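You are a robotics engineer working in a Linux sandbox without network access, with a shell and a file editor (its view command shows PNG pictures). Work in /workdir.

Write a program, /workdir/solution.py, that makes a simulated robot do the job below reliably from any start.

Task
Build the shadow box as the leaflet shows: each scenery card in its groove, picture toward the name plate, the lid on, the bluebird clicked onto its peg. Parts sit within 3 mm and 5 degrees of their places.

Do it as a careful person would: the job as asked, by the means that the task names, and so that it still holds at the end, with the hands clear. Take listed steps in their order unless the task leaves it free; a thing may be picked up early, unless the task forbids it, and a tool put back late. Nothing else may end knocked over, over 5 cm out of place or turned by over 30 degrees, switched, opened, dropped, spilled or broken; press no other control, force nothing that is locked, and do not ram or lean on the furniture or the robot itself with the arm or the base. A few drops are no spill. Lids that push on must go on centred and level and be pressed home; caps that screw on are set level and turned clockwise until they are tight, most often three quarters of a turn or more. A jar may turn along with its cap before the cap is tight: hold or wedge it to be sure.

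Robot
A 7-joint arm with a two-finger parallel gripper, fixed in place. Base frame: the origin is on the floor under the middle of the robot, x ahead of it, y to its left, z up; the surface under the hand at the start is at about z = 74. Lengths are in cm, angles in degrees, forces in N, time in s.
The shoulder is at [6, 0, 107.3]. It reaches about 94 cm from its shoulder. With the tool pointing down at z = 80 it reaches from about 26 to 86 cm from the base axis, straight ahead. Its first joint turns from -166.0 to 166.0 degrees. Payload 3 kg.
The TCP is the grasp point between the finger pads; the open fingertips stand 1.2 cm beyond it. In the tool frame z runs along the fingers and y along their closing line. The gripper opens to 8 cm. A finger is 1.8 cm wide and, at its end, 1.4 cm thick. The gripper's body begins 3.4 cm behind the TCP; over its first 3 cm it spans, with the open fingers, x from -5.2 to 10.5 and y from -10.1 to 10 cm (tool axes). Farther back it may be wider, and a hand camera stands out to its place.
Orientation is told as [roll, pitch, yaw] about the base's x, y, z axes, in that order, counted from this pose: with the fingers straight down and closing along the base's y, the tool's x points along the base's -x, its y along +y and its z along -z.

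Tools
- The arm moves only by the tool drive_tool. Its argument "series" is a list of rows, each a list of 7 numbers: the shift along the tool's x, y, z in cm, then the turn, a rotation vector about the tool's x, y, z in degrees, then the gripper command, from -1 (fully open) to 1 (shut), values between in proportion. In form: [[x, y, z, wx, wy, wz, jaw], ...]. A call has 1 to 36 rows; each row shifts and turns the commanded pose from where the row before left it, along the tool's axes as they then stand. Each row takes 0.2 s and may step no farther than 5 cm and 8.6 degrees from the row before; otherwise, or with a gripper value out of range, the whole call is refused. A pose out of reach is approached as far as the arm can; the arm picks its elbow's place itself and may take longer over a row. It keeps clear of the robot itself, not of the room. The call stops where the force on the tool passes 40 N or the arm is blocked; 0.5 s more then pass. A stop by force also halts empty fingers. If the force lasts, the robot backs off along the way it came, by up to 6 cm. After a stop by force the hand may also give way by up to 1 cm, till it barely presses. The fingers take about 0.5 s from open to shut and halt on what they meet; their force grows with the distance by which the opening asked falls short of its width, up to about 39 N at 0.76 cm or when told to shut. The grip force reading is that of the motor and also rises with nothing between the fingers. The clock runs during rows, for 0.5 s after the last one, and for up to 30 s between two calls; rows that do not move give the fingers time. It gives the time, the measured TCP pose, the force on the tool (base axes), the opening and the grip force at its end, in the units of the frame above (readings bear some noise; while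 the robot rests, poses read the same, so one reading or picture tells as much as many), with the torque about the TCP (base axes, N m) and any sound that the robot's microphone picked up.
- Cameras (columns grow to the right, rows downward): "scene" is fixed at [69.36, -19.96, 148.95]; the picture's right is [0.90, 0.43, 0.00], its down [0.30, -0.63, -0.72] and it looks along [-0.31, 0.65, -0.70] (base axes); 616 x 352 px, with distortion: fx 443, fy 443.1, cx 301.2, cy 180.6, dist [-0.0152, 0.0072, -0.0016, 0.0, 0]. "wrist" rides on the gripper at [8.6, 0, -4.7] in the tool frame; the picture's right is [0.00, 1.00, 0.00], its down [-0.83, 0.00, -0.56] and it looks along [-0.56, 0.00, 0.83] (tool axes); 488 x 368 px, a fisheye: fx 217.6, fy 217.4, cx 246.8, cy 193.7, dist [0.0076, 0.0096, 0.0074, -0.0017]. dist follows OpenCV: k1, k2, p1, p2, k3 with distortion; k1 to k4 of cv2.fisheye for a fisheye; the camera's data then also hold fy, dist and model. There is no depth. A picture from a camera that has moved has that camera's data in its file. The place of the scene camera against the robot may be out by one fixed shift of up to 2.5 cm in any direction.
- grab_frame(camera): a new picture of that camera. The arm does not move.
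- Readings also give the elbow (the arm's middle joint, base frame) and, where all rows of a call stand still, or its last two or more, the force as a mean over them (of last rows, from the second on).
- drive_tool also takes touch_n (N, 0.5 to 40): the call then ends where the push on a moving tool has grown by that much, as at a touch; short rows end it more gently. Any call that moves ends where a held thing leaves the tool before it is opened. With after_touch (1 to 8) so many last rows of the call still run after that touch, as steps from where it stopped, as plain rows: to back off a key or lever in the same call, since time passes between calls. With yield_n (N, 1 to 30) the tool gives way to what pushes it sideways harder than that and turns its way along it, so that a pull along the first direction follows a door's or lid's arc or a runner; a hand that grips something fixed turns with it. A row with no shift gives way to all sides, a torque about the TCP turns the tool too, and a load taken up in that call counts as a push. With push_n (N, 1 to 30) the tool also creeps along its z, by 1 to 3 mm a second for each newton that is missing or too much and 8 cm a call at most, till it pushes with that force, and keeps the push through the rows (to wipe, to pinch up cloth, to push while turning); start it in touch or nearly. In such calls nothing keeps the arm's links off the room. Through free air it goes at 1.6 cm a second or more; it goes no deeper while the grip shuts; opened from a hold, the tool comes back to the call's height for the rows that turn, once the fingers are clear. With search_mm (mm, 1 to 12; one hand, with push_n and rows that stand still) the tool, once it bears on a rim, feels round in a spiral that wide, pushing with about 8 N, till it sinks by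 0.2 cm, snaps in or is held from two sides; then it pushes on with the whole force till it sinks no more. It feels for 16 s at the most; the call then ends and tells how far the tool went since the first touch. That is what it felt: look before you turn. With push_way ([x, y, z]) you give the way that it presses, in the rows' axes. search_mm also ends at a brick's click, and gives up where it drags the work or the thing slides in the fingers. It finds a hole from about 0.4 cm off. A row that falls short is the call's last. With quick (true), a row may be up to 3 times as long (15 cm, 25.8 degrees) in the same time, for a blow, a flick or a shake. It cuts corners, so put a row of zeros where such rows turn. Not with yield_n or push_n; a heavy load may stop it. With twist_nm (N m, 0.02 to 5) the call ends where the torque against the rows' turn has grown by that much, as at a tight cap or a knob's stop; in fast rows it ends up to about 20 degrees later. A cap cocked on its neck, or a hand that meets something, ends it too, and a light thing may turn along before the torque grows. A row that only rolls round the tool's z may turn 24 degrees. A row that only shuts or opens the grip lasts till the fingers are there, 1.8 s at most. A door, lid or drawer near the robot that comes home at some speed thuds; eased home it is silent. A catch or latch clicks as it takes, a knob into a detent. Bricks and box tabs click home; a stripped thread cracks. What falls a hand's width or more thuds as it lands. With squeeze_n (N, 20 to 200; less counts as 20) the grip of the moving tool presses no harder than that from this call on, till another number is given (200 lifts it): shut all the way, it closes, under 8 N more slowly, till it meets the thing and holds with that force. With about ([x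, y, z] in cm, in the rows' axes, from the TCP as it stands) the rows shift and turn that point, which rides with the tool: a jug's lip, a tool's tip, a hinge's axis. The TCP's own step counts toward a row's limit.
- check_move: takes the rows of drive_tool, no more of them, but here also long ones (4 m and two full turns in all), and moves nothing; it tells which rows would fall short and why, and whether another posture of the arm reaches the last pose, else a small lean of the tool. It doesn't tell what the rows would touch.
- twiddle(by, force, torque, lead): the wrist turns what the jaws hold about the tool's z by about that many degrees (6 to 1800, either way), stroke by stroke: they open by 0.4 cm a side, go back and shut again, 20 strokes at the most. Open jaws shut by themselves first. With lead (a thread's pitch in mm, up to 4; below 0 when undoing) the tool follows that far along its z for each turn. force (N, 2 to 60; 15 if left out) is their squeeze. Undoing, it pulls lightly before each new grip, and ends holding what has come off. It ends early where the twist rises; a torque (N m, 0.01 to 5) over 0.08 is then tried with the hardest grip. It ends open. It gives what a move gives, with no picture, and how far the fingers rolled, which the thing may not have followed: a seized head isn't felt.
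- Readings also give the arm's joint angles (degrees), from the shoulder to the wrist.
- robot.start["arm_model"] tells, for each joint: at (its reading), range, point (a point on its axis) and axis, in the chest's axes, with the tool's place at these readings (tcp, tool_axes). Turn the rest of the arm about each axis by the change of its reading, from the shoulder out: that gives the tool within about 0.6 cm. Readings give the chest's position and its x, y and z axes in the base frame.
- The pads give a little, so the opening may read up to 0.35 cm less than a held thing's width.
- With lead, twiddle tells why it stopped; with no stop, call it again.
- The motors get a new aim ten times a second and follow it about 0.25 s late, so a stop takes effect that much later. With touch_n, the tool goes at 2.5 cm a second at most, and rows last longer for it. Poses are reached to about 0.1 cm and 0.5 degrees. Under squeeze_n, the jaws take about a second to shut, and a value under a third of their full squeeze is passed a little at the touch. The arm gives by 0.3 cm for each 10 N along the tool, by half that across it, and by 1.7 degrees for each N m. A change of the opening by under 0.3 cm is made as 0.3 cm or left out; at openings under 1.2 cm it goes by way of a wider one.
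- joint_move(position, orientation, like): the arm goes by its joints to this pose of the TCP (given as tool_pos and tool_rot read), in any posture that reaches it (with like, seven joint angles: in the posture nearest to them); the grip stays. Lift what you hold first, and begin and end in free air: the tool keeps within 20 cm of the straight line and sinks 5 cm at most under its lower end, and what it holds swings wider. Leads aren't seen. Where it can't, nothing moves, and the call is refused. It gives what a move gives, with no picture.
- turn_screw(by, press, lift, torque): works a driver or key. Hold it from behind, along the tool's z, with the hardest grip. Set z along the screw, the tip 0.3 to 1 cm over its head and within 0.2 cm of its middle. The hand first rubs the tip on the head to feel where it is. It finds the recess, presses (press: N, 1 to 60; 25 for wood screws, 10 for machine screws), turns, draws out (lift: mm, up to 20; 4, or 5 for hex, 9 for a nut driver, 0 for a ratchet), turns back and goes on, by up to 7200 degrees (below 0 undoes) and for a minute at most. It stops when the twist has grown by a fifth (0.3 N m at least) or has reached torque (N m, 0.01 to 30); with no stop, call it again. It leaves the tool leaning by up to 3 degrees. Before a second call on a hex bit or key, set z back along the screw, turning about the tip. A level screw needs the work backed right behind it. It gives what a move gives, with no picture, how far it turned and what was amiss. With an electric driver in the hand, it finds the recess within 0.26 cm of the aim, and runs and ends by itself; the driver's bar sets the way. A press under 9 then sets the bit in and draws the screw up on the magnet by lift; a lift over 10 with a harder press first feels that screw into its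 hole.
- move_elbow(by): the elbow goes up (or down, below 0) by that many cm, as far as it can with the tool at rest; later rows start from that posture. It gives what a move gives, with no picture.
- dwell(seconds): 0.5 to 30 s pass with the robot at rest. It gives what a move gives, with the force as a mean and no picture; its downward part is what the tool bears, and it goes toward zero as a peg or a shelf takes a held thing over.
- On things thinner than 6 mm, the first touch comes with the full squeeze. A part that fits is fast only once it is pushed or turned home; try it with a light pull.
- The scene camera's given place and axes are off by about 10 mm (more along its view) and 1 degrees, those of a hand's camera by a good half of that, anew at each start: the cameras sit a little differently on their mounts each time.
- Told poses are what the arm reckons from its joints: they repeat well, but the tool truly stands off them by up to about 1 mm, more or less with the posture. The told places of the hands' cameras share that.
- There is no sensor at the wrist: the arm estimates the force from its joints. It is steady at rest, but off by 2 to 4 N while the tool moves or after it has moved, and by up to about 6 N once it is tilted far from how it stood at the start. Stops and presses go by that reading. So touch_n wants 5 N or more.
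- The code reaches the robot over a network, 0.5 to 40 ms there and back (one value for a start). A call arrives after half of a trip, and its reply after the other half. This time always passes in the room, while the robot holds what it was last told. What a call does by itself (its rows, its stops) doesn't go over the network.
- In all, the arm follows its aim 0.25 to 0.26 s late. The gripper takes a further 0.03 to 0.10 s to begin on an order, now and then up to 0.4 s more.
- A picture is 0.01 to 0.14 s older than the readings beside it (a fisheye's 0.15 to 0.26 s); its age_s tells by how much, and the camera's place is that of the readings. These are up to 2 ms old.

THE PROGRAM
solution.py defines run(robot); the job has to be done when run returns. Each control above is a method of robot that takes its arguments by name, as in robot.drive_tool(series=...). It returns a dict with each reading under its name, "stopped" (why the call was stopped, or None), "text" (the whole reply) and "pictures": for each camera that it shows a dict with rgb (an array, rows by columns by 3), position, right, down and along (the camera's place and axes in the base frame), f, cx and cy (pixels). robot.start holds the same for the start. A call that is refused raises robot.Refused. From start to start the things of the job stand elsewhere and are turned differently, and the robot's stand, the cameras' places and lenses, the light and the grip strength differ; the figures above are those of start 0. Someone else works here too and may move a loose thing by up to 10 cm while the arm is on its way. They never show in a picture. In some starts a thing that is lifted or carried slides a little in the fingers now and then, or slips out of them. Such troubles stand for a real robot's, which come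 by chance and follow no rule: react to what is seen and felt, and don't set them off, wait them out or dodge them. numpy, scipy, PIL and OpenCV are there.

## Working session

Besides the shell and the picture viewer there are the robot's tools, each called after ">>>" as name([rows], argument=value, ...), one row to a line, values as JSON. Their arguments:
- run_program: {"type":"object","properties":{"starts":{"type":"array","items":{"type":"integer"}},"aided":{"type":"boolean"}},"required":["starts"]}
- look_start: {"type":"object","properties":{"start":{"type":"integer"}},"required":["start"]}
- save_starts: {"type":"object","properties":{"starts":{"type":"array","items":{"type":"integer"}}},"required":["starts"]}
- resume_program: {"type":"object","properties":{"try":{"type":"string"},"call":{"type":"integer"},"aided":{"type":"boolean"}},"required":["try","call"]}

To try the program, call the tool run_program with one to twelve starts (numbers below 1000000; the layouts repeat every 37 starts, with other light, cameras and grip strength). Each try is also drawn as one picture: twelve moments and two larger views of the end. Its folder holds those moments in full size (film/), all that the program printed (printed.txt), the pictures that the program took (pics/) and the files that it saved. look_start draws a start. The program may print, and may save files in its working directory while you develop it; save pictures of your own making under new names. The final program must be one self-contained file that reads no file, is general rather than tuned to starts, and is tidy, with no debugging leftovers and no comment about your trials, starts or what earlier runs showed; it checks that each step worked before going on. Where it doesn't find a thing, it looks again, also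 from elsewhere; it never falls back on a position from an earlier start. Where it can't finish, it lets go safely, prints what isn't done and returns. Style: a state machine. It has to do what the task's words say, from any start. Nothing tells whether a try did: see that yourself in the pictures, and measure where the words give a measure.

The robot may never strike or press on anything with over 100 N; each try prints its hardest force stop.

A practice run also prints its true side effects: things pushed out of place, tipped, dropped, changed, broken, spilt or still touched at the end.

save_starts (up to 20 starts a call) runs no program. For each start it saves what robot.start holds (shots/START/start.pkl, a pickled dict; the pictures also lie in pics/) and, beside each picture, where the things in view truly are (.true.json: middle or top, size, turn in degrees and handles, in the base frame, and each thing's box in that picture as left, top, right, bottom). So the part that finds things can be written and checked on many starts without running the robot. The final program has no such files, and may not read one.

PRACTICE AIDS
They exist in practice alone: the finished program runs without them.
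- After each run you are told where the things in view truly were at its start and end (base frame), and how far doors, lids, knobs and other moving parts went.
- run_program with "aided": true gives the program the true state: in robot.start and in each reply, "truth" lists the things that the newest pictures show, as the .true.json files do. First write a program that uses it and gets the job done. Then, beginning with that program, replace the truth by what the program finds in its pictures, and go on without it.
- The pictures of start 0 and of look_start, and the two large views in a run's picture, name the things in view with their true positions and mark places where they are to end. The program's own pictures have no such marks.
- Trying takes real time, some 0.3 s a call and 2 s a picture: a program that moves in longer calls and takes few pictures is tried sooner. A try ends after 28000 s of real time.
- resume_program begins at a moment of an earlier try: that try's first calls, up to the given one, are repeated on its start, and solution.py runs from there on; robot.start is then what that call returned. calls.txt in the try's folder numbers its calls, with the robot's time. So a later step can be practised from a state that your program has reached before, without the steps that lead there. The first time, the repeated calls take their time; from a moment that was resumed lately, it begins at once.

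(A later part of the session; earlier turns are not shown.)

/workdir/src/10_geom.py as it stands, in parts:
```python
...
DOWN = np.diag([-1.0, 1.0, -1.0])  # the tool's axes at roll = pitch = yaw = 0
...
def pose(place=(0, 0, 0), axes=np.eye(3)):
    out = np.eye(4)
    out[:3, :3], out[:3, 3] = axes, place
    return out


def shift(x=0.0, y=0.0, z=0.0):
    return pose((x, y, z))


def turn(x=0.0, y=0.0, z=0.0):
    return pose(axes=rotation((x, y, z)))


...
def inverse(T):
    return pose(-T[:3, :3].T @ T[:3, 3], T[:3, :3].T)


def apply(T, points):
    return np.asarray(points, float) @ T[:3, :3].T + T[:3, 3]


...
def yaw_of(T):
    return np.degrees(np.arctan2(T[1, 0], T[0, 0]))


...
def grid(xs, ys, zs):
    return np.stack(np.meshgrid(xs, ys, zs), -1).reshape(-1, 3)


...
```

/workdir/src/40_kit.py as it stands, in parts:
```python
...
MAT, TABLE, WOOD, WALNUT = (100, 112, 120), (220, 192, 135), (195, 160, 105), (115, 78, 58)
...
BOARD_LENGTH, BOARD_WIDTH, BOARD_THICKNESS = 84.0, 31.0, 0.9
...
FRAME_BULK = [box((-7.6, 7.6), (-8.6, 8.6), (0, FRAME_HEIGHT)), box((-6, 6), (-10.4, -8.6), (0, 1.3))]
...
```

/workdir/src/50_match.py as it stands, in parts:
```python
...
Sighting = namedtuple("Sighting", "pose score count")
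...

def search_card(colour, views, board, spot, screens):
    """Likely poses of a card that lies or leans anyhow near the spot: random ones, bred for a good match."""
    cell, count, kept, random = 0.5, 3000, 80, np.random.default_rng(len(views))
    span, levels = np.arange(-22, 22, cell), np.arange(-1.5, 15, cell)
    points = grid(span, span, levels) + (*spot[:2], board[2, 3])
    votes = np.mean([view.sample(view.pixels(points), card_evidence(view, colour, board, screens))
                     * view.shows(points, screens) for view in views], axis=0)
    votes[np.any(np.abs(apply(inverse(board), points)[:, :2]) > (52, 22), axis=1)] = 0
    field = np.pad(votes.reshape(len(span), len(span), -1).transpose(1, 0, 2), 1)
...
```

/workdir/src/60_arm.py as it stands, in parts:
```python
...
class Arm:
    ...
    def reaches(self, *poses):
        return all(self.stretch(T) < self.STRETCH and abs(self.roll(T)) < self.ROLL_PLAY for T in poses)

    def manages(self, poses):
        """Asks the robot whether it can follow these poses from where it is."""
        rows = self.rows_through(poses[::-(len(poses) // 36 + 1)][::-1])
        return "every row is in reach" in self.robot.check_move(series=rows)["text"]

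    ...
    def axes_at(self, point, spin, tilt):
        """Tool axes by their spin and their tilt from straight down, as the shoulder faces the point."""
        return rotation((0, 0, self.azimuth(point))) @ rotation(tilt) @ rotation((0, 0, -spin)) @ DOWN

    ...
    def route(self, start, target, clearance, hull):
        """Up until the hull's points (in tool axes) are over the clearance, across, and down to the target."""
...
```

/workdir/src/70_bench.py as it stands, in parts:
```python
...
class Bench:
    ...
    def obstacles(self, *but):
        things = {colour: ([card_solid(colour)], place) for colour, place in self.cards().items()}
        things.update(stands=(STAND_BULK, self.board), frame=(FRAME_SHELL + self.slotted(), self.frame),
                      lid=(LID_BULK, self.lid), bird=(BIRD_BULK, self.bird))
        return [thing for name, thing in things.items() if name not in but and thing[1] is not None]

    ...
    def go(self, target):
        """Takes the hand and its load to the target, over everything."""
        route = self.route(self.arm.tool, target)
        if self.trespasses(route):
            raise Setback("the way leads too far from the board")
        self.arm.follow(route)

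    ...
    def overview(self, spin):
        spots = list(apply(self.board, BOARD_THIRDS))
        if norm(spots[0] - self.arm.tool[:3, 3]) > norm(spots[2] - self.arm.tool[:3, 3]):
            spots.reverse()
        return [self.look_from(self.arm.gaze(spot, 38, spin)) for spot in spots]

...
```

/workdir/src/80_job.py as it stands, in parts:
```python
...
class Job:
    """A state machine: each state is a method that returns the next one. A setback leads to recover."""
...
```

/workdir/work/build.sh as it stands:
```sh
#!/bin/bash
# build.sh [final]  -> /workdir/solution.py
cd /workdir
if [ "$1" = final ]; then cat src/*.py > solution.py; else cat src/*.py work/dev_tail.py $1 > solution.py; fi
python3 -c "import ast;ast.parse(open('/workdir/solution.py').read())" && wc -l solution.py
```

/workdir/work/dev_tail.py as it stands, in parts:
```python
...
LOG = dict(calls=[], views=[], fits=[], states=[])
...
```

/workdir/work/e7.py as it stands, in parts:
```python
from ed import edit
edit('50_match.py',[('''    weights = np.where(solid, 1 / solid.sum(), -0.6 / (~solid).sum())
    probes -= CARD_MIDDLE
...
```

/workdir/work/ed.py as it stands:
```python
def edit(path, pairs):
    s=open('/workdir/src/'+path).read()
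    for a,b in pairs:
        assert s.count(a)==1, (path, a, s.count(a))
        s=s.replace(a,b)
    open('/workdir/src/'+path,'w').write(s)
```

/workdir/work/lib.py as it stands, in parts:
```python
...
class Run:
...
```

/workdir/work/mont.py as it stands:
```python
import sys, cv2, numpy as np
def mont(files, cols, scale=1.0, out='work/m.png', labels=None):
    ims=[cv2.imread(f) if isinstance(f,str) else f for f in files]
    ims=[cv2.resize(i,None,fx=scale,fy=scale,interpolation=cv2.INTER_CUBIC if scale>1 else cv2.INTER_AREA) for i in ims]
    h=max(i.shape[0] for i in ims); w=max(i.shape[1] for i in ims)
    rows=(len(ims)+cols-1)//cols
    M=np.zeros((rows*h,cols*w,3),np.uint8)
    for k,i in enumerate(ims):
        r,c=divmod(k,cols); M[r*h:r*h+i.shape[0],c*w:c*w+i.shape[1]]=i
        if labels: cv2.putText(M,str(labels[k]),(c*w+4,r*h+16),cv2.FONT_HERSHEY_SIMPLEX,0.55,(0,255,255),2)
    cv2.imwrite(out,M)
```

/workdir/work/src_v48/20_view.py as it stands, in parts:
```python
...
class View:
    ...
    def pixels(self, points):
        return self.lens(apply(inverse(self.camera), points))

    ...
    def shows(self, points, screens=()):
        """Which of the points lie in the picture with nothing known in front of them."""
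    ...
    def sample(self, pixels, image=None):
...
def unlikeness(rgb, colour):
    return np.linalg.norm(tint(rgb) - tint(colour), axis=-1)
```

View /workdir/work/a.png

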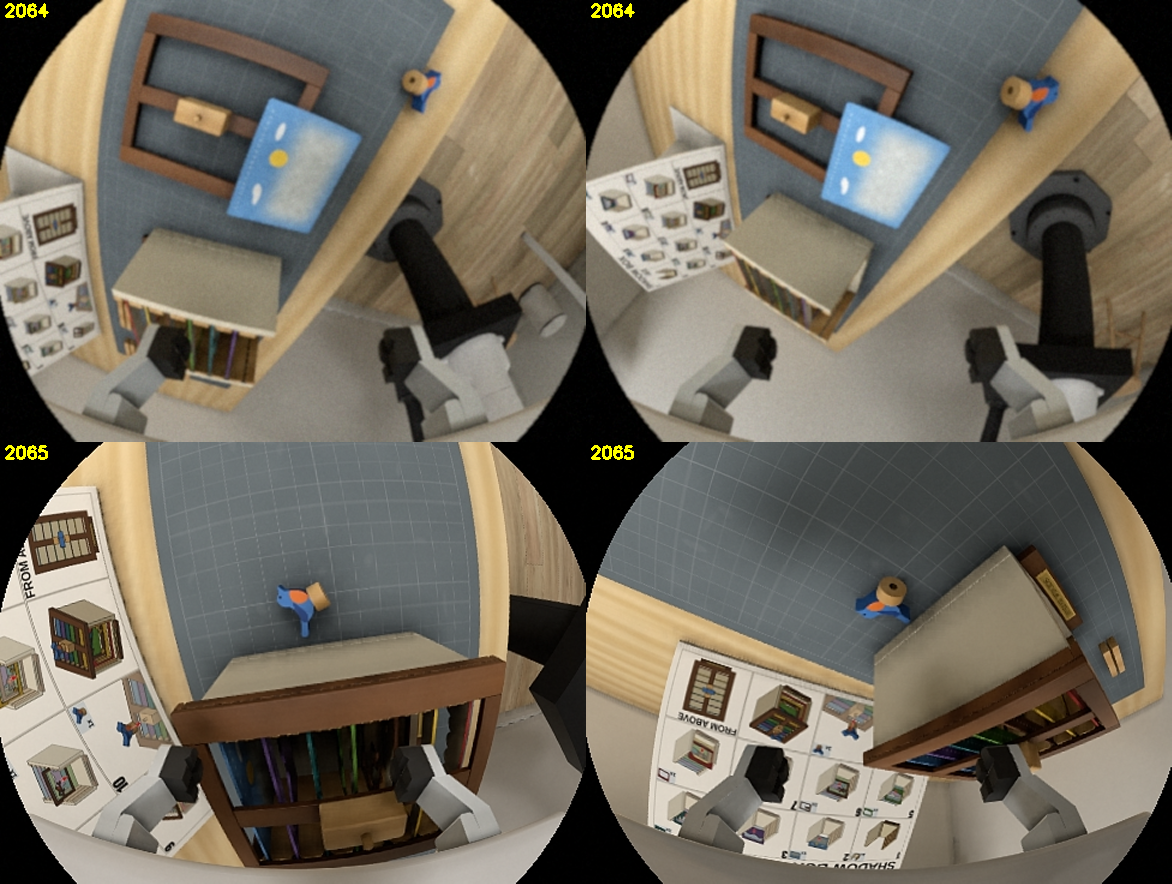

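```bash
cd /workdir; sed -n '/^class View/,/^def /p' src/20_view.py | grep -v '^$' | head -75; sed -n '/^class Plan/,/^def peaks/p' src/*.py | grep -v '^$'; sed -n '/^def gap/,/^def [a-z]/p' src/30_shape.py | grep -v '^$'; grep -n "GROUND" src/*.py | cut -c1-150
```

```text
class View:
    """One picture, with its lens and the told pose of its camera."""
    def __init__(self, picture, gains=1.0):
        axes = np.array([picture["right"], picture["down"], picture["along"]], float).T
        self.told = pose(picture["position"], Rotation.from_matrix(axes).as_matrix())
        self.focal = np.array([picture["f"], picture.get("fy", picture["f"])], float)
        self.centre = np.array([picture["cx"], picture["cy"]], float)
        self.dist = np.array(picture.get("dist", np.zeros(5)), float)
        self.fisheye = picture.get("model") == "fisheye"
        self.rgb = np.asarray(picture["rgb"])[:, :, :3].astype(np.float32) * np.float32(gains)
        self.mount = np.eye(4)  # the true camera as seen from the told one
        self.screens = []  # (solids, pose) of what rides with the camera and hides things
    @property
    def camera(self):
        return self.told @ self.mount
    def lens(self, local):
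        """Pixels of points given in the camera's axes."""
        x, y, z = local[..., 0], local[..., 1], local[..., 2]
        k = self.dist
        if self.fisheye:
            r = np.maximum(np.hypot(x, y), 1e-9)
            t = np.minimum(np.arctan2(r, z), 1.5)
            s = t * t
            scale = t * (1 + s * (k[0] + s * (k[1] + s * (k[2] + s * k[3])))) / r
            a, b = x * scale, y * scale
        else:
            z = np.maximum(z, 1e-3)
            x, y = np.clip(x / z, -3, 3), np.clip(y / z, -3, 3)
            s = x * x + y * y
            scale = 1 + s * (k[0] + s * (k[1] + s * k[4]))
            a = x * scale + 2 * k[2] * x * y + k[3] * (s + 2 * x * x)
            b = y * scale + k[2] * (s + 2 * y * y) + 2 * k[3] * x * y
        return np.stack([a, b], -1) * self.focal + self.centre
    @property
    def eye(self):
        return self.camera[:3, 3]
    def pixels(self, points):
        return self.lens(apply(inverse(self.camera), points))
    def rays(self, pixels):
        """Unit directions, in the base frame, of the rays through these pixels."""
        pixels = np.asarray(pixels, float)
        aim = (pixels - self.centre) / self.focal
        guess = aim.copy()
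        for _ in range(8):
            if self.fisheye:
                t = np.maximum(np.linalg.norm(guess, axis=-1, keepdims=True), 1e-9)
                local = np.concatenate([guess / t * np.sin(t), np.cos(t)], -1)
            else:
                local = np.concatenate([guess, np.ones_like(guess[..., :1])], -1)
            guess = guess + aim - (self.lens(local) - self.centre) / self.focal
        local /= np.linalg.norm(local, axis=-1, keepdims=True)
        return local @ self.camera[:3, :3].T
    def on_level(self, pixels, z):
        rays, eye = self.rays(pixels), self.eye
        return eye + rays * ((z - eye[2]) / np.minimum(rays[..., 2], -1e-3))[..., None]
    def shows(self, points, screens=()):
        """Which of the points lie in the picture with nothing known in front of them."""
        local = apply(inverse(self.camera), points.reshape(-1, 3))
        u, v = self.lens(local).T
        rows, columns = self.rgb.shape[:2]
        ok = (u > 3) & (u < columns - 4) & (v > 3) & (v < rows - 4)
        ok &= local[:, 2] > 0.47 * np.linalg.norm(local, axis=1)
        for solids, place in [*self.screens, *screens]:
            back = inverse(place)
            ok[ok] = ~hidden(solids, apply(back, self.eye), apply(back, points.reshape(-1, 3)[ok]))
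        return ok.reshape(points.shape[:-1])
    def sample(self, pixels, image=None):
        image = self.rgb if image is None else image
        spots = np.asarray(pixels, np.float32).reshape(-1, 2)
        count = len(spots)
        spots = np.pad(spots, ((0, 512 - count % 512), (0, 0))).reshape(-1, 512, 2)
        values = cv2.remap(image, spots, None, cv2.INTER_LINEAR, borderMode=cv2.BORDER_REPLICATE)
        return values.reshape(-1, *image.shape[2:])[:count].reshape(*np.shape(pixels)[:-1], *image.shape[2:])
def tint(rgb):
class Plan:
    """A grid of points on a level plane, for looking at pictures as if from straight above."""
    def __init__(self, place, half_length, half_width, cell):
        self.place, self.cell = place, cell
        self.xs, self.ys = np.arange(-half_length, half_length, cell), np.arange(-half_width, half_width, cell)
        x, y = np.meshgrid(self.xs, self.ys)
        self.points = apply(place, np.stack([x, y, 0 * x], -1))
    def picture(self, view, screens=()):
        return view.sample(view.pixels(self.points)), view.shows(self.points, screens)
    def pose_at(self, row, column, yaw):
        return self.place @ flat(self.xs[column], self.ys[row], 0, yaw)
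def correlate(image, kernel):
    return cv2.filter2D(np.float32(image), -1, np.float32(kernel), borderType=cv2.BORDER_CONSTANT)
def peaks(scores, plan, yaws, count, apart):
def gap(first, first_place, second, second_place):
    """How far apart two sets of solids are at the least, up to 10 cm (below zero where they overlap)."""
    least, between = 10.0, inverse(second_place) @ first_place
    for a in first:
        corners, normals = apply(between, a.corners), a.normals @ between[:3, :3].T
        for b in second:
            if np.max((corners @ b.normals.T).min(0) - b.offsets) < least:
                axes = np.vstack([normals, -b.normals, np.cross(normals[:, None], b.normals).reshape(-1, 3)])
                lengths = np.linalg.norm(axes, axis=1)
                axes = (axes[lengths > 0.01] / lengths[lengths > 0.01, None]).T
                least = min(least, np.max((b.corners @ axes).min(0) - (corners @ axes).max(0)))
    return least
def distance_to(solids, points):
src/40_kit.py:175:GROUND = [board_solids()[0], box((-80, 80), (-50, 50), (-5, -BOARD_THICKNESS))]
src/70_bench.py:90:                    for solids, place in [*self.obstacles(), (KEEP_OUT + GROUND, self.board)])
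src/70_bench.py:211:        ground = gap(body, card, GROUND, self.board)
src/70_bench.py:250:        above = gap([card_solid(colour)], seen.pose, GROUND, self.board)
src/75_grips.py:180:                if gap(finger_solids(opening) + finger_solids(widths[0]), tool, GROUND, board) > 0.17:
src/80_job.py:109:                and gap(PALM + WRIST, grip.tool, GROUND, bench.board) > 0.5
src/80_job.py:369:                and gap(finger_solids(grip.opening), grip.tool, GROUND, bench.board) > 0.1
```

```bash
cd /workdir; cat > /tmp/e3.py <<'EOF'
import sys,re; sys.path.insert(0,'/workdir/work')
from ed import edit
edit('50_match.py',[('def search_card(colour, views','''def search_table_edge(views, board, screens):
    """The line at which the table's colour ends on the robot's side: a pose with y toward the board."""
    middle = board @ shift(y=-BOARD_WIDTH / 2, z=-BOARD_THICKNESS)
    edges = [middle @ shift(y=-margin) @ turn(z=yaw) for margin in np.arange(1, 14, 0.1) for yaw in np.arange(-8, 8, 0.4)]
    probes = grid(np.arange(-40, 41, 2), (-0.3, 0.3), 0)
    points = np.array([apply(edge, probes) for edge in edges]).reshape(len(edges), -1, 2, 3)
    total, weight = 0, 20
    for view in views:
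        outside, inside = np.moveaxis(unlikeness(view.sample(view.pixels(points)), TABLE), -1, 0)
        seen = view.shows(points[:, :, 1], screens)
        total, weight = total + np.sum(seen * np.tanh(6 * (outside - inside)), 1), weight + seen.sum(1)
    best = np.argmax(total / weight)
    return Sighting(edges[best], total[best] / weight[best], weight[best])


def search_card(colour, views''')])
EOF
python3 /tmp/e3.py; cd work; cat > t79.py <<'EOF'
from lib import *
seen=set()
for d in sorted(glob.glob('/workdir/runs/04[14567]_start*')+glob.glob('/workdir/runs/037_start*')):
    n=d.split('/')[-1]; s=int(n.split('start')[1].split('_')[0])
    if not os.path.exists(d+'/log.pkl'): continue
    r=Run(n)
    if len(r.V)<12: continue
    V=[r.view(i,True) for i in range(3)]; m=r.V[11]; B=m['board']; t=time.time()
    for v in V: v.mount=m['mount']
    scr=[(FRAME_BULK,m['frame'])]
    e=search_table_edge(V,B,scr); E=inverse(B)@e.pose
    print('%d:%d m%.1f y%.1f s%.2f d%.0f |'%(s%37,s,-E[1,3]-15.5,yaw_of(E),e.score,-inverse(e.pose)[1,3]),end=' ')
print(time.time()-t)
EOF
python3 t79.py | tr '|' '\n' | sed 's/^ //' | sort -n | tr '\n' '|'
```

```text
0:0 m11.0 y-6.0 s0.09 d29 |0:0 m11.0 y-6.0 s0.09 d29 |0:0 m11.2 y-6.4 s0.09 d29 |0:1036 m4.5 y-7.6 s0.09 d35 |0.48520708084106445|1:1 m11.4 y7.2 s0.10 d35 |1:1 m11.4 y7.6 s0.09 d35 |1:1 m12.7 y-0.8 s0.09 d33 |1:1037 m10.0 y7.6 s0.10 d36 |2:1038 m12.9 y-1.2 s0.09 d31 |2:2 m11.4 y-2.4 s0.10 d32 |2:2 m12.4 y-0.8 s0.10 d32 |2:2 m13.2 y-2.4 s0.10 d31 |3:1039 m13.6 y-8.0 s0.09 d35 |3:3 m10.8 y-5.6 s0.09 d38 |4:1040 m4.1 y-6.8 s0.11 d37 |4:4 m1.8 y-6.8 s0.10 d40 |5:1041 m13.9 y-4.8 s0.07 d35 |5:5 m13.7 y-0.8 s0.07 d36 |5:5 m13.8 y-4.0 s0.06 d35 |5:5 m13.9 y-4.0 s0.06 d35 |6:1005 m11.4 y-7.2 s0.09 d37 |7:1006 m12.6 y-7.6 s0.09 d32 |7:7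 m12.6 y-4.4 s0.10 d32 |7:7 m13.2 y-6.0 s0.10 d31 |8:1007 m7.9 y0.0 s0.10 d36 |8:8 m10.1 y2.0 s0.11 d34 |8:8 m10.1 y2.0 s0.11 d34 |9:1008 m11.6 y7.2 s0.09 d31 |9:9 m11.7 y6.4 s0.09 d31 |9:9 m11.8 y7.2 s0.09 d31 |10:1009 m12.1 y-4.0 s0.10 d42 |11:1010 m12.7 y-6.4 s0.08 d42 |12:1011 m7.9 y6.0 s0.08 d36 |13:1012 m13.4 y-3.6 s0.09 d38 |14:1013 m10.6 y-8.0 s0.09 d37 |15:15 m9.1 y6.4 s0.11 d30 |16:1015 m3.1 y-7.6 s0.11 d40 |16:16 m2.9 y-7.2 s0.12 d41 |16:16 m3.6 y-6.4 s0.12 d40 |17:1016 m9.1 y5.6 s0.11 d29 |17:17 m3.6 y-8.0 s0.13 d35 |18:18 m6.7 y5.2 s0.11 d33 |19:19 m7.6 y5.2 s0.12 d31 |20:20 m13.7 y-6.8 s0.09 d31 |21:21 m4.5 y-7.2 s0.10 d43 |22:22 m13.8 y-8.0 s0.09 d35 |23:1022 m12.8 y-6.8 s0.10 d43 |24:24 m13.7 y-0.4 s0.10 d29 |25:25 m7.5 y7.2 s0.09 d30 |26:26 m10.3 y6.8 s0.12 d31 |27:27 m11.6 y-2.8 s0.09 d37 |28:28 m7.7 y4.8 s0.11 d30 |29:29 m13.9 y-8.0 s0.08 d43 |31:1030 m13.1 y-8.0 s0.09 d41 |31:31 m11.2 y-7.6 s0.10 d43 |32:1031 m13.9 y-4.0 s0.08 d35 |33:1032 m13.9 y-3.2 s0.10 d33 |34:1033 m13.6 y-3.6 s0.07 d36 |35:1034 m4.4 y5.2 s0.09 d31 |36:1035 m9.4 y4.0 s0.11 d35 |
```

```bash
cd /workdir; python3 - <<'EOF'
import sys; sys.path.insert(0,'/workdir/work')
from ed import edit
edit('50_match.py',[('''    probes = grid(np.arange(-40, 41, 2), (-0.3, 0.3), 0)
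    points = np.array([apply(edge, probes) for edge in edges]).reshape(len(edges), -1, 2, 3)
''','''    outer, inner = (np.array([apply(edge, grid(np.arange(-40, 41, 2), y, 0)) for edge in edges]) for y in (-0.3, 0.3))
'''),('''        outside, inside = np.moveaxis(unlikeness(view.sample(view.pixels(points)), TABLE), -1, 0)
        seen = view.shows(points[:, :, 1], screens)
        total, weight = total + np.sum(seen * np.tanh(6 * (outside - inside)), 1), weight + seen.sum(1)
''','''        step = np.subtract(*(unlikeness(view.sample(view.pixels(points)), TABLE) for points in (outer, inner)))
        seen = view.shows(inner, screens)
        total, weight = total + np.sum(seen * np.tanh(6 * step), 1), weight + seen.sum(1)
''')])
EOF
cd work; python3 t79.py | tr '|' '\n' | sed 's/^ //' | sort -n | awk -F: '!a[$1]++ || $1<3' | tr '\n' '|'
```

```text
0:0 m5.4 y0.0 s0.37 d35 |0:0 m5.4 y0.0 s0.37 d35 |0:0 m5.4 y0.0 s0.37 d35 |0:1036 m5.3 y-0.4 s0.39 d35 |0.6124930381774902|1:1 m5.5 y-1.2 s0.33 d40 |1:1 m5.5 y-1.2 s0.33 d40 |1:1 m5.6 y-1.2 s0.32 d40 |1:1037 m5.5 y-1.2 s0.37 d40 |2:1038 m4.8 y2.8 s0.32 d40 |2:2 m4.8 y2.8 s0.35 d40 |2:2 m4.8 y2.8 s0.36 d40 |2:2 m4.8 y2.8 s0.36 d40 |3:1039 m4.6 y-0.4 s0.23 d44 |4:1040 m2.9 y-1.6 s0.29 d40 |5:1041 m4.7 y2.0 s0.31 d45 |6:1005 m3.9 y1.2 s0.25 d44 |7:1006 m4.7 y-0.4 s0.32 d40 |8:1007 m4.2 y2.4 s0.37 d40 |9:1008 m6.4 y0.0 s0.42 d34 |10:1009 m5.2 y1.6 s0.28 d50 |11:1010 m5.6 y0.0 s0.29 d50 |12:1011 m5.7 y-0.4 s0.31 d40 |13:1012 m2.7 y-0.4 s0.33 d49 |14:1013 m3.1 y-0.8 s0.30 d45 |15:15 m4.9 y1.6 s0.37 d35 |16:1015 m4.8 y-2.8 s0.30 d40 |17:1016 m3.9 y-1.6 s0.33 d35 |18:18 m5.1 y-0.4 s0.34 d35 |19:19 m4.9 y-1.6 s0.34 d35 |20:20 m5.0 y-0.4 s0.27 d40 |21:21 m4.0 y-1.6 s0.31 d45 |22:22 m4.0 y0.4 s0.24 d45 |23:1022 m5.5 y1.2 s0.29 d50 |24:24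 m3.8 y2.0 s0.34 d40 |25:25 m4.4 y-3.2 s0.32 d35 |26:26 m5.0 y-1.2 s0.43 d35 |27:27 m4.2 y-0.8 s0.27 d44 |28:28 m4.2 y-3.2 s0.37 d35 |29:29 m6.4 y-0.8 s0.26 d50 |31:1030 m3.8 y1.2 s0.28 d50 |32:1031 m3.9 y2.8 s0.30 d45 |33:1032 m2.8 y-0.4 s0.26 d45 |34:1033 m4.3 y-2.0 s0.24 d45 |35:1034 m1.6 y0.0 s0.31 d35 |36:1035 m4.9 y-2.4 s0.31 d39 |
```

```bash
cd /workdir; cat > work/x_reach.py <<'EOF'
def _probe(self):
    arm, bench = self.arm, self.bench
    views = bench.overview(0); edge = search_table_edge(views, bench.board, bench.obstacles()).pose
    d = -inverse(edge)[1, 3]; foot = edge @ shift(x=inverse(edge)[0, 3]); out = ['d %.0f board x %.0f' % (d, (inverse(foot) @ bench.board)[0, 3])]
    bench.go(pose(apply(foot, (0, 10, 28)), arm.axes_at(apply(foot, (0, 10, 28)), -45, (0, 0, 0))))
    for tilt, az in product((45, 56), (-45, 0, 45)):
        row = ''
        for x in range(-40, 41, 10):
            for spin in (90, -90):
                T = foot @ shift(x, -2.5, 0) @ turn(z=az) @ turn(x=tilt) @ turn(z=spin + 90) @ pose(axes=DOWN)
                row += 'r' if not arm.reaches(T) else 'Y' if arm.manages(bench.route(arm.tool, T @ shift(z=-4)) + [T]) else '.'
            row += ' '
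        out.append(f'{tilt} {az:3d} {row}')
    LOG['setbacks'] = out
    return None
Job.next_step = _probe
EOF
work/build.sh /workdir/work/x_reach.py; cd work; python3 - <<'EOF'
from lib import *
T=turn(x=45)@turn(z=180)@pose(axes=DOWN); print(T[:3,:3])
EOF
```

```text
2416 solution.py
[[ 1.   -0.    0.  ]
 [-0.   -0.71  0.71]
 [-0.   -0.71 -0.71]]
```

>>> run_program(starts=[0,1,29], aided=true)

```text
start 0: the program ran to its end; ended at 55 s after 123 calls; force stops 0; side effects: none; picture: runs/049_start0/film.png
truly, at the start (base frame, cm): shadow box frame middle [41.5, 37.8, 80.7], turned -45.0 degrees; blue scenery card middle [24.1, 69.2, 79.9], turned -45.0 degrees; purple scenery card middle [25.5, 48.0, 79.9], turned -45.0 degrees; teal scenery card middle [14.2, 59.3, 79.9], turned -45.0 degrees; green scenery card middle [35.4, 57.9, 79.9], turned -45.0 degrees; brown scenery card middle [20.4, 42.9, 79.9], turned -45.0 degrees; yellow scenery card middle [19.1, 64.3, 79.9], turned -45.0 degrees; red scenery card middle [30.3, 52.8, 79.9], turned -45.0 degrees; shadow box lid middle [61.1, 25.5, 77.1], turned 26.0 degrees; wooden bluebird middle [44.6, 12.5, 75.8], turned 47.0 degrees; shadow box project board middle [41.0, 37.4, 75.2], turned -45.0 degrees; shadow box leaflet middle [68.1, 54.3, 87.3], turned -35.0 degrees
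truly, at the end (base frame, cm): shadow box frame middle [41.5, 37.8, 80.7], turned -45.0 degrees; blue scenery card middle [24.1, 69.2, 79.9], turned -45.0 degrees; purple scenery card middle [25.5, 48.0, 79.9], turned -45.0 degrees; teal scenery card middle [14.2, 59.3, 79.9], turned -45.0 degrees; green scenery card middle [35.4, 57.9, 79.9], turned -45.0 degrees; brown scenery card middle [20.4, 42.9, 79.9], turned -45.0 degrees; yellow scenery card middle [19.1, 64.3, 79.9], turned -45.0 degrees; red scenery card middle [30.3, 52.8, 79.9], turned -45.0 degrees; shadow box lid middle [61.1, 25.5, 77.1], turned 26.0 degrees; wooden bluebird middle [44.6, 12.5, 75.8], turned 47.0 degrees; shadow box project board middle [41.0, 37.4, 75.2], turned -45.0 degrees
Not done: blue, purple, teal, green, brown, yellow, red, lid, bird
SETBACKS ['d 35 board x 2', '45 -45 YY YY YY YY .. .. .. .. rY ', '45   0 YY YY YY .. .. .. r. rY YY ', '45  45 YY .. .. .. r. r. rY rY rY ', '56 -45 YY YY YY YY .. .. .. .. .. ', '56   0 YY YY YY .. .. .. .. rY rY ', '56  45 YY .. .. .. .. r. rY rY rY '] heard []
cpu 13 s, calls 123, views 14

start 1: the program ran to its end; ended at 56 s after 122 calls; force stops 0; side effects: none; picture: runs/049_start1/film.png
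truly, at the start (base frame, cm): shadow box frame middle [43.7, 54.3, 80.7], turned -135.0 degrees; blue scenery card middle [19.9, 80.0, 79.9], turned -44.0 degrees; purple scenery card middle [21.6, 58.8, 79.9], turned -44.0 degrees; teal scenery card middle [10.1, 69.9, 79.9], turned -44.0 degrees; green scenery card middle [31.4, 68.9, 79.9], turned -44.0 degrees; brown scenery card middle [16.7, 53.7, 79.9], turned -44.0 degrees; yellow scenery card middle [15.0, 75.0, 79.9], turned -44.0 degrees; red scenery card middle [26.4, 63.7, 79.9], turned -44.0 degrees; shadow box lid middle [53.8, 35.3, 77.1], turned -44.0 degrees; wooden bluebird middle [55.3, 11.6, 75.9], turned 137.0 degrees
truly, at the end (base frame, cm): shadow box frame middle [43.7, 54.3, 80.7], turned -135.0 degrees; blue scenery card middle [19.9, 80.0, 79.9], turned -44.0 degrees; purple scenery card middle [21.6, 58.8, 79.9], turned -44.0 degrees; teal scenery card middle [10.1, 69.9, 79.9], turned -44.0 degrees; green scenery card middle [31.4, 68.9, 79.9], turned -44.0 degrees; brown scenery card middle [16.7, 53.7, 79.9], turned -44.0 degrees; yellow scenery card middle [15.0, 75.0, 79.9], turned -44.0 degrees; red scenery card middle [26.4, 63.7, 79.9], turned -44.0 degrees; shadow box lid middle [53.8, 35.3, 77.1], turned -44.0 degrees; wooden bluebird middle [55.3, 11.6, 75.9], turned 137.0 degrees; shadow box project board middle [37.4, 48.4, 75.2], turned -44.0 degrees
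Not done: blue, purple, teal, green, brown, yellow, red, lid, bird
SETBACKS ['d 40 board x -8', '45 -45 YY YY YY YY YY .. YY .. .Y ', '45   0 YY YY YY YY .. .. rY YY YY ', '45  45 YY .. r. rY r. rY rY rY rY ', '56 -45 YY YY YY YY YY .. YY .. .. ', '56   0 YY YY YY .. .. .. YY rY rY ', '56  45 .. .. .. .. r. rY rY rY rY '] heard []
cpu 12 s, calls 122, views 14

start 29: the program ran to its end; ended at 53 s after 127 calls; force stops 0; side effects: none; picture: runs/049_start29/film.png
truly, at the start (base frame, cm): shadow box frame middle [52.6, 44.1, 80.7], turned 143.0 degrees; blue scenery card middle [38.8, 76.7, 79.9], turned -44.0 degrees; purple scenery card middle [40.4, 55.5, 79.9], turned -44.0 degrees; teal scenery card middle [29.0, 66.7, 79.9], turned -44.0 degrees; green scenery card middle [50.2, 65.5, 79.9], turned -44.0 degrees; brown scenery card middle [35.4, 50.4, 79.9], turned -44.0 degrees; yellow scenery card middle [33.9, 71.7, 79.9], turned -44.0 degrees; red scenery card middle [45.2, 60.4, 79.9], turned -44.0 degrees; shadow box lid middle [72.5, 31.8, 77.1], turned -44.0 degrees; wooden bluebird middle [68.1, 11.2, 75.5], turned -41.0 degrees
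truly, at the end (base frame, cm): shadow box frame middle [52.6, 44.1, 80.7], turned 143.0 degrees; blue scenery card middle [38.8, 76.7, 79.9], turned -44.0 degrees; purple scenery card middle [40.4, 55.5, 79.9], turned -44.0 degrees; teal scenery card middle [29.0, 66.7, 79.9], turned -44.0 degrees; green scenery card middle [50.2, 65.5, 79.9], turned -44.0 degrees; brown scenery card middle [35.4, 50.4, 79.9], turned -44.0 degrees; yellow scenery card middle [33.9, 71.7, 79.9], turned -44.0 degrees; red scenery card middle [45.2, 60.4, 79.9], turned -44.0 degrees; shadow box lid middle [72.5, 31.8, 77.1], turned -44.0 degrees; wooden bluebird middle [68.1, 11.2, 75.5], turned -41.0 degrees; shadow box project board middle [56.1, 45.1, 75.2], turned -44.0 degrees; shadow box leaflet middle [66.0, 75.4, 87.3], turned -46.0 degrees
Not done: blue, purple, teal, green, brown, yellow, red, lid, bird
SETBACKS ['d 50 board x 7', '45 -45 YY YY YY YY YY YY YY YY YY ', '45   0 YY YY YY YY .. rY YY YY YY ', '45  45 Y. YY YY YY YY YY YY YY YY ', '56 -45 YY YY YY YY YY YY YY YY .. ', '56   0 YY YY YY YY .. .. rY rY YY ', '56  45 .. .. rY rY rY rY rY rY rY '] heard []
cpu 13 s, calls 127, views 14
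```

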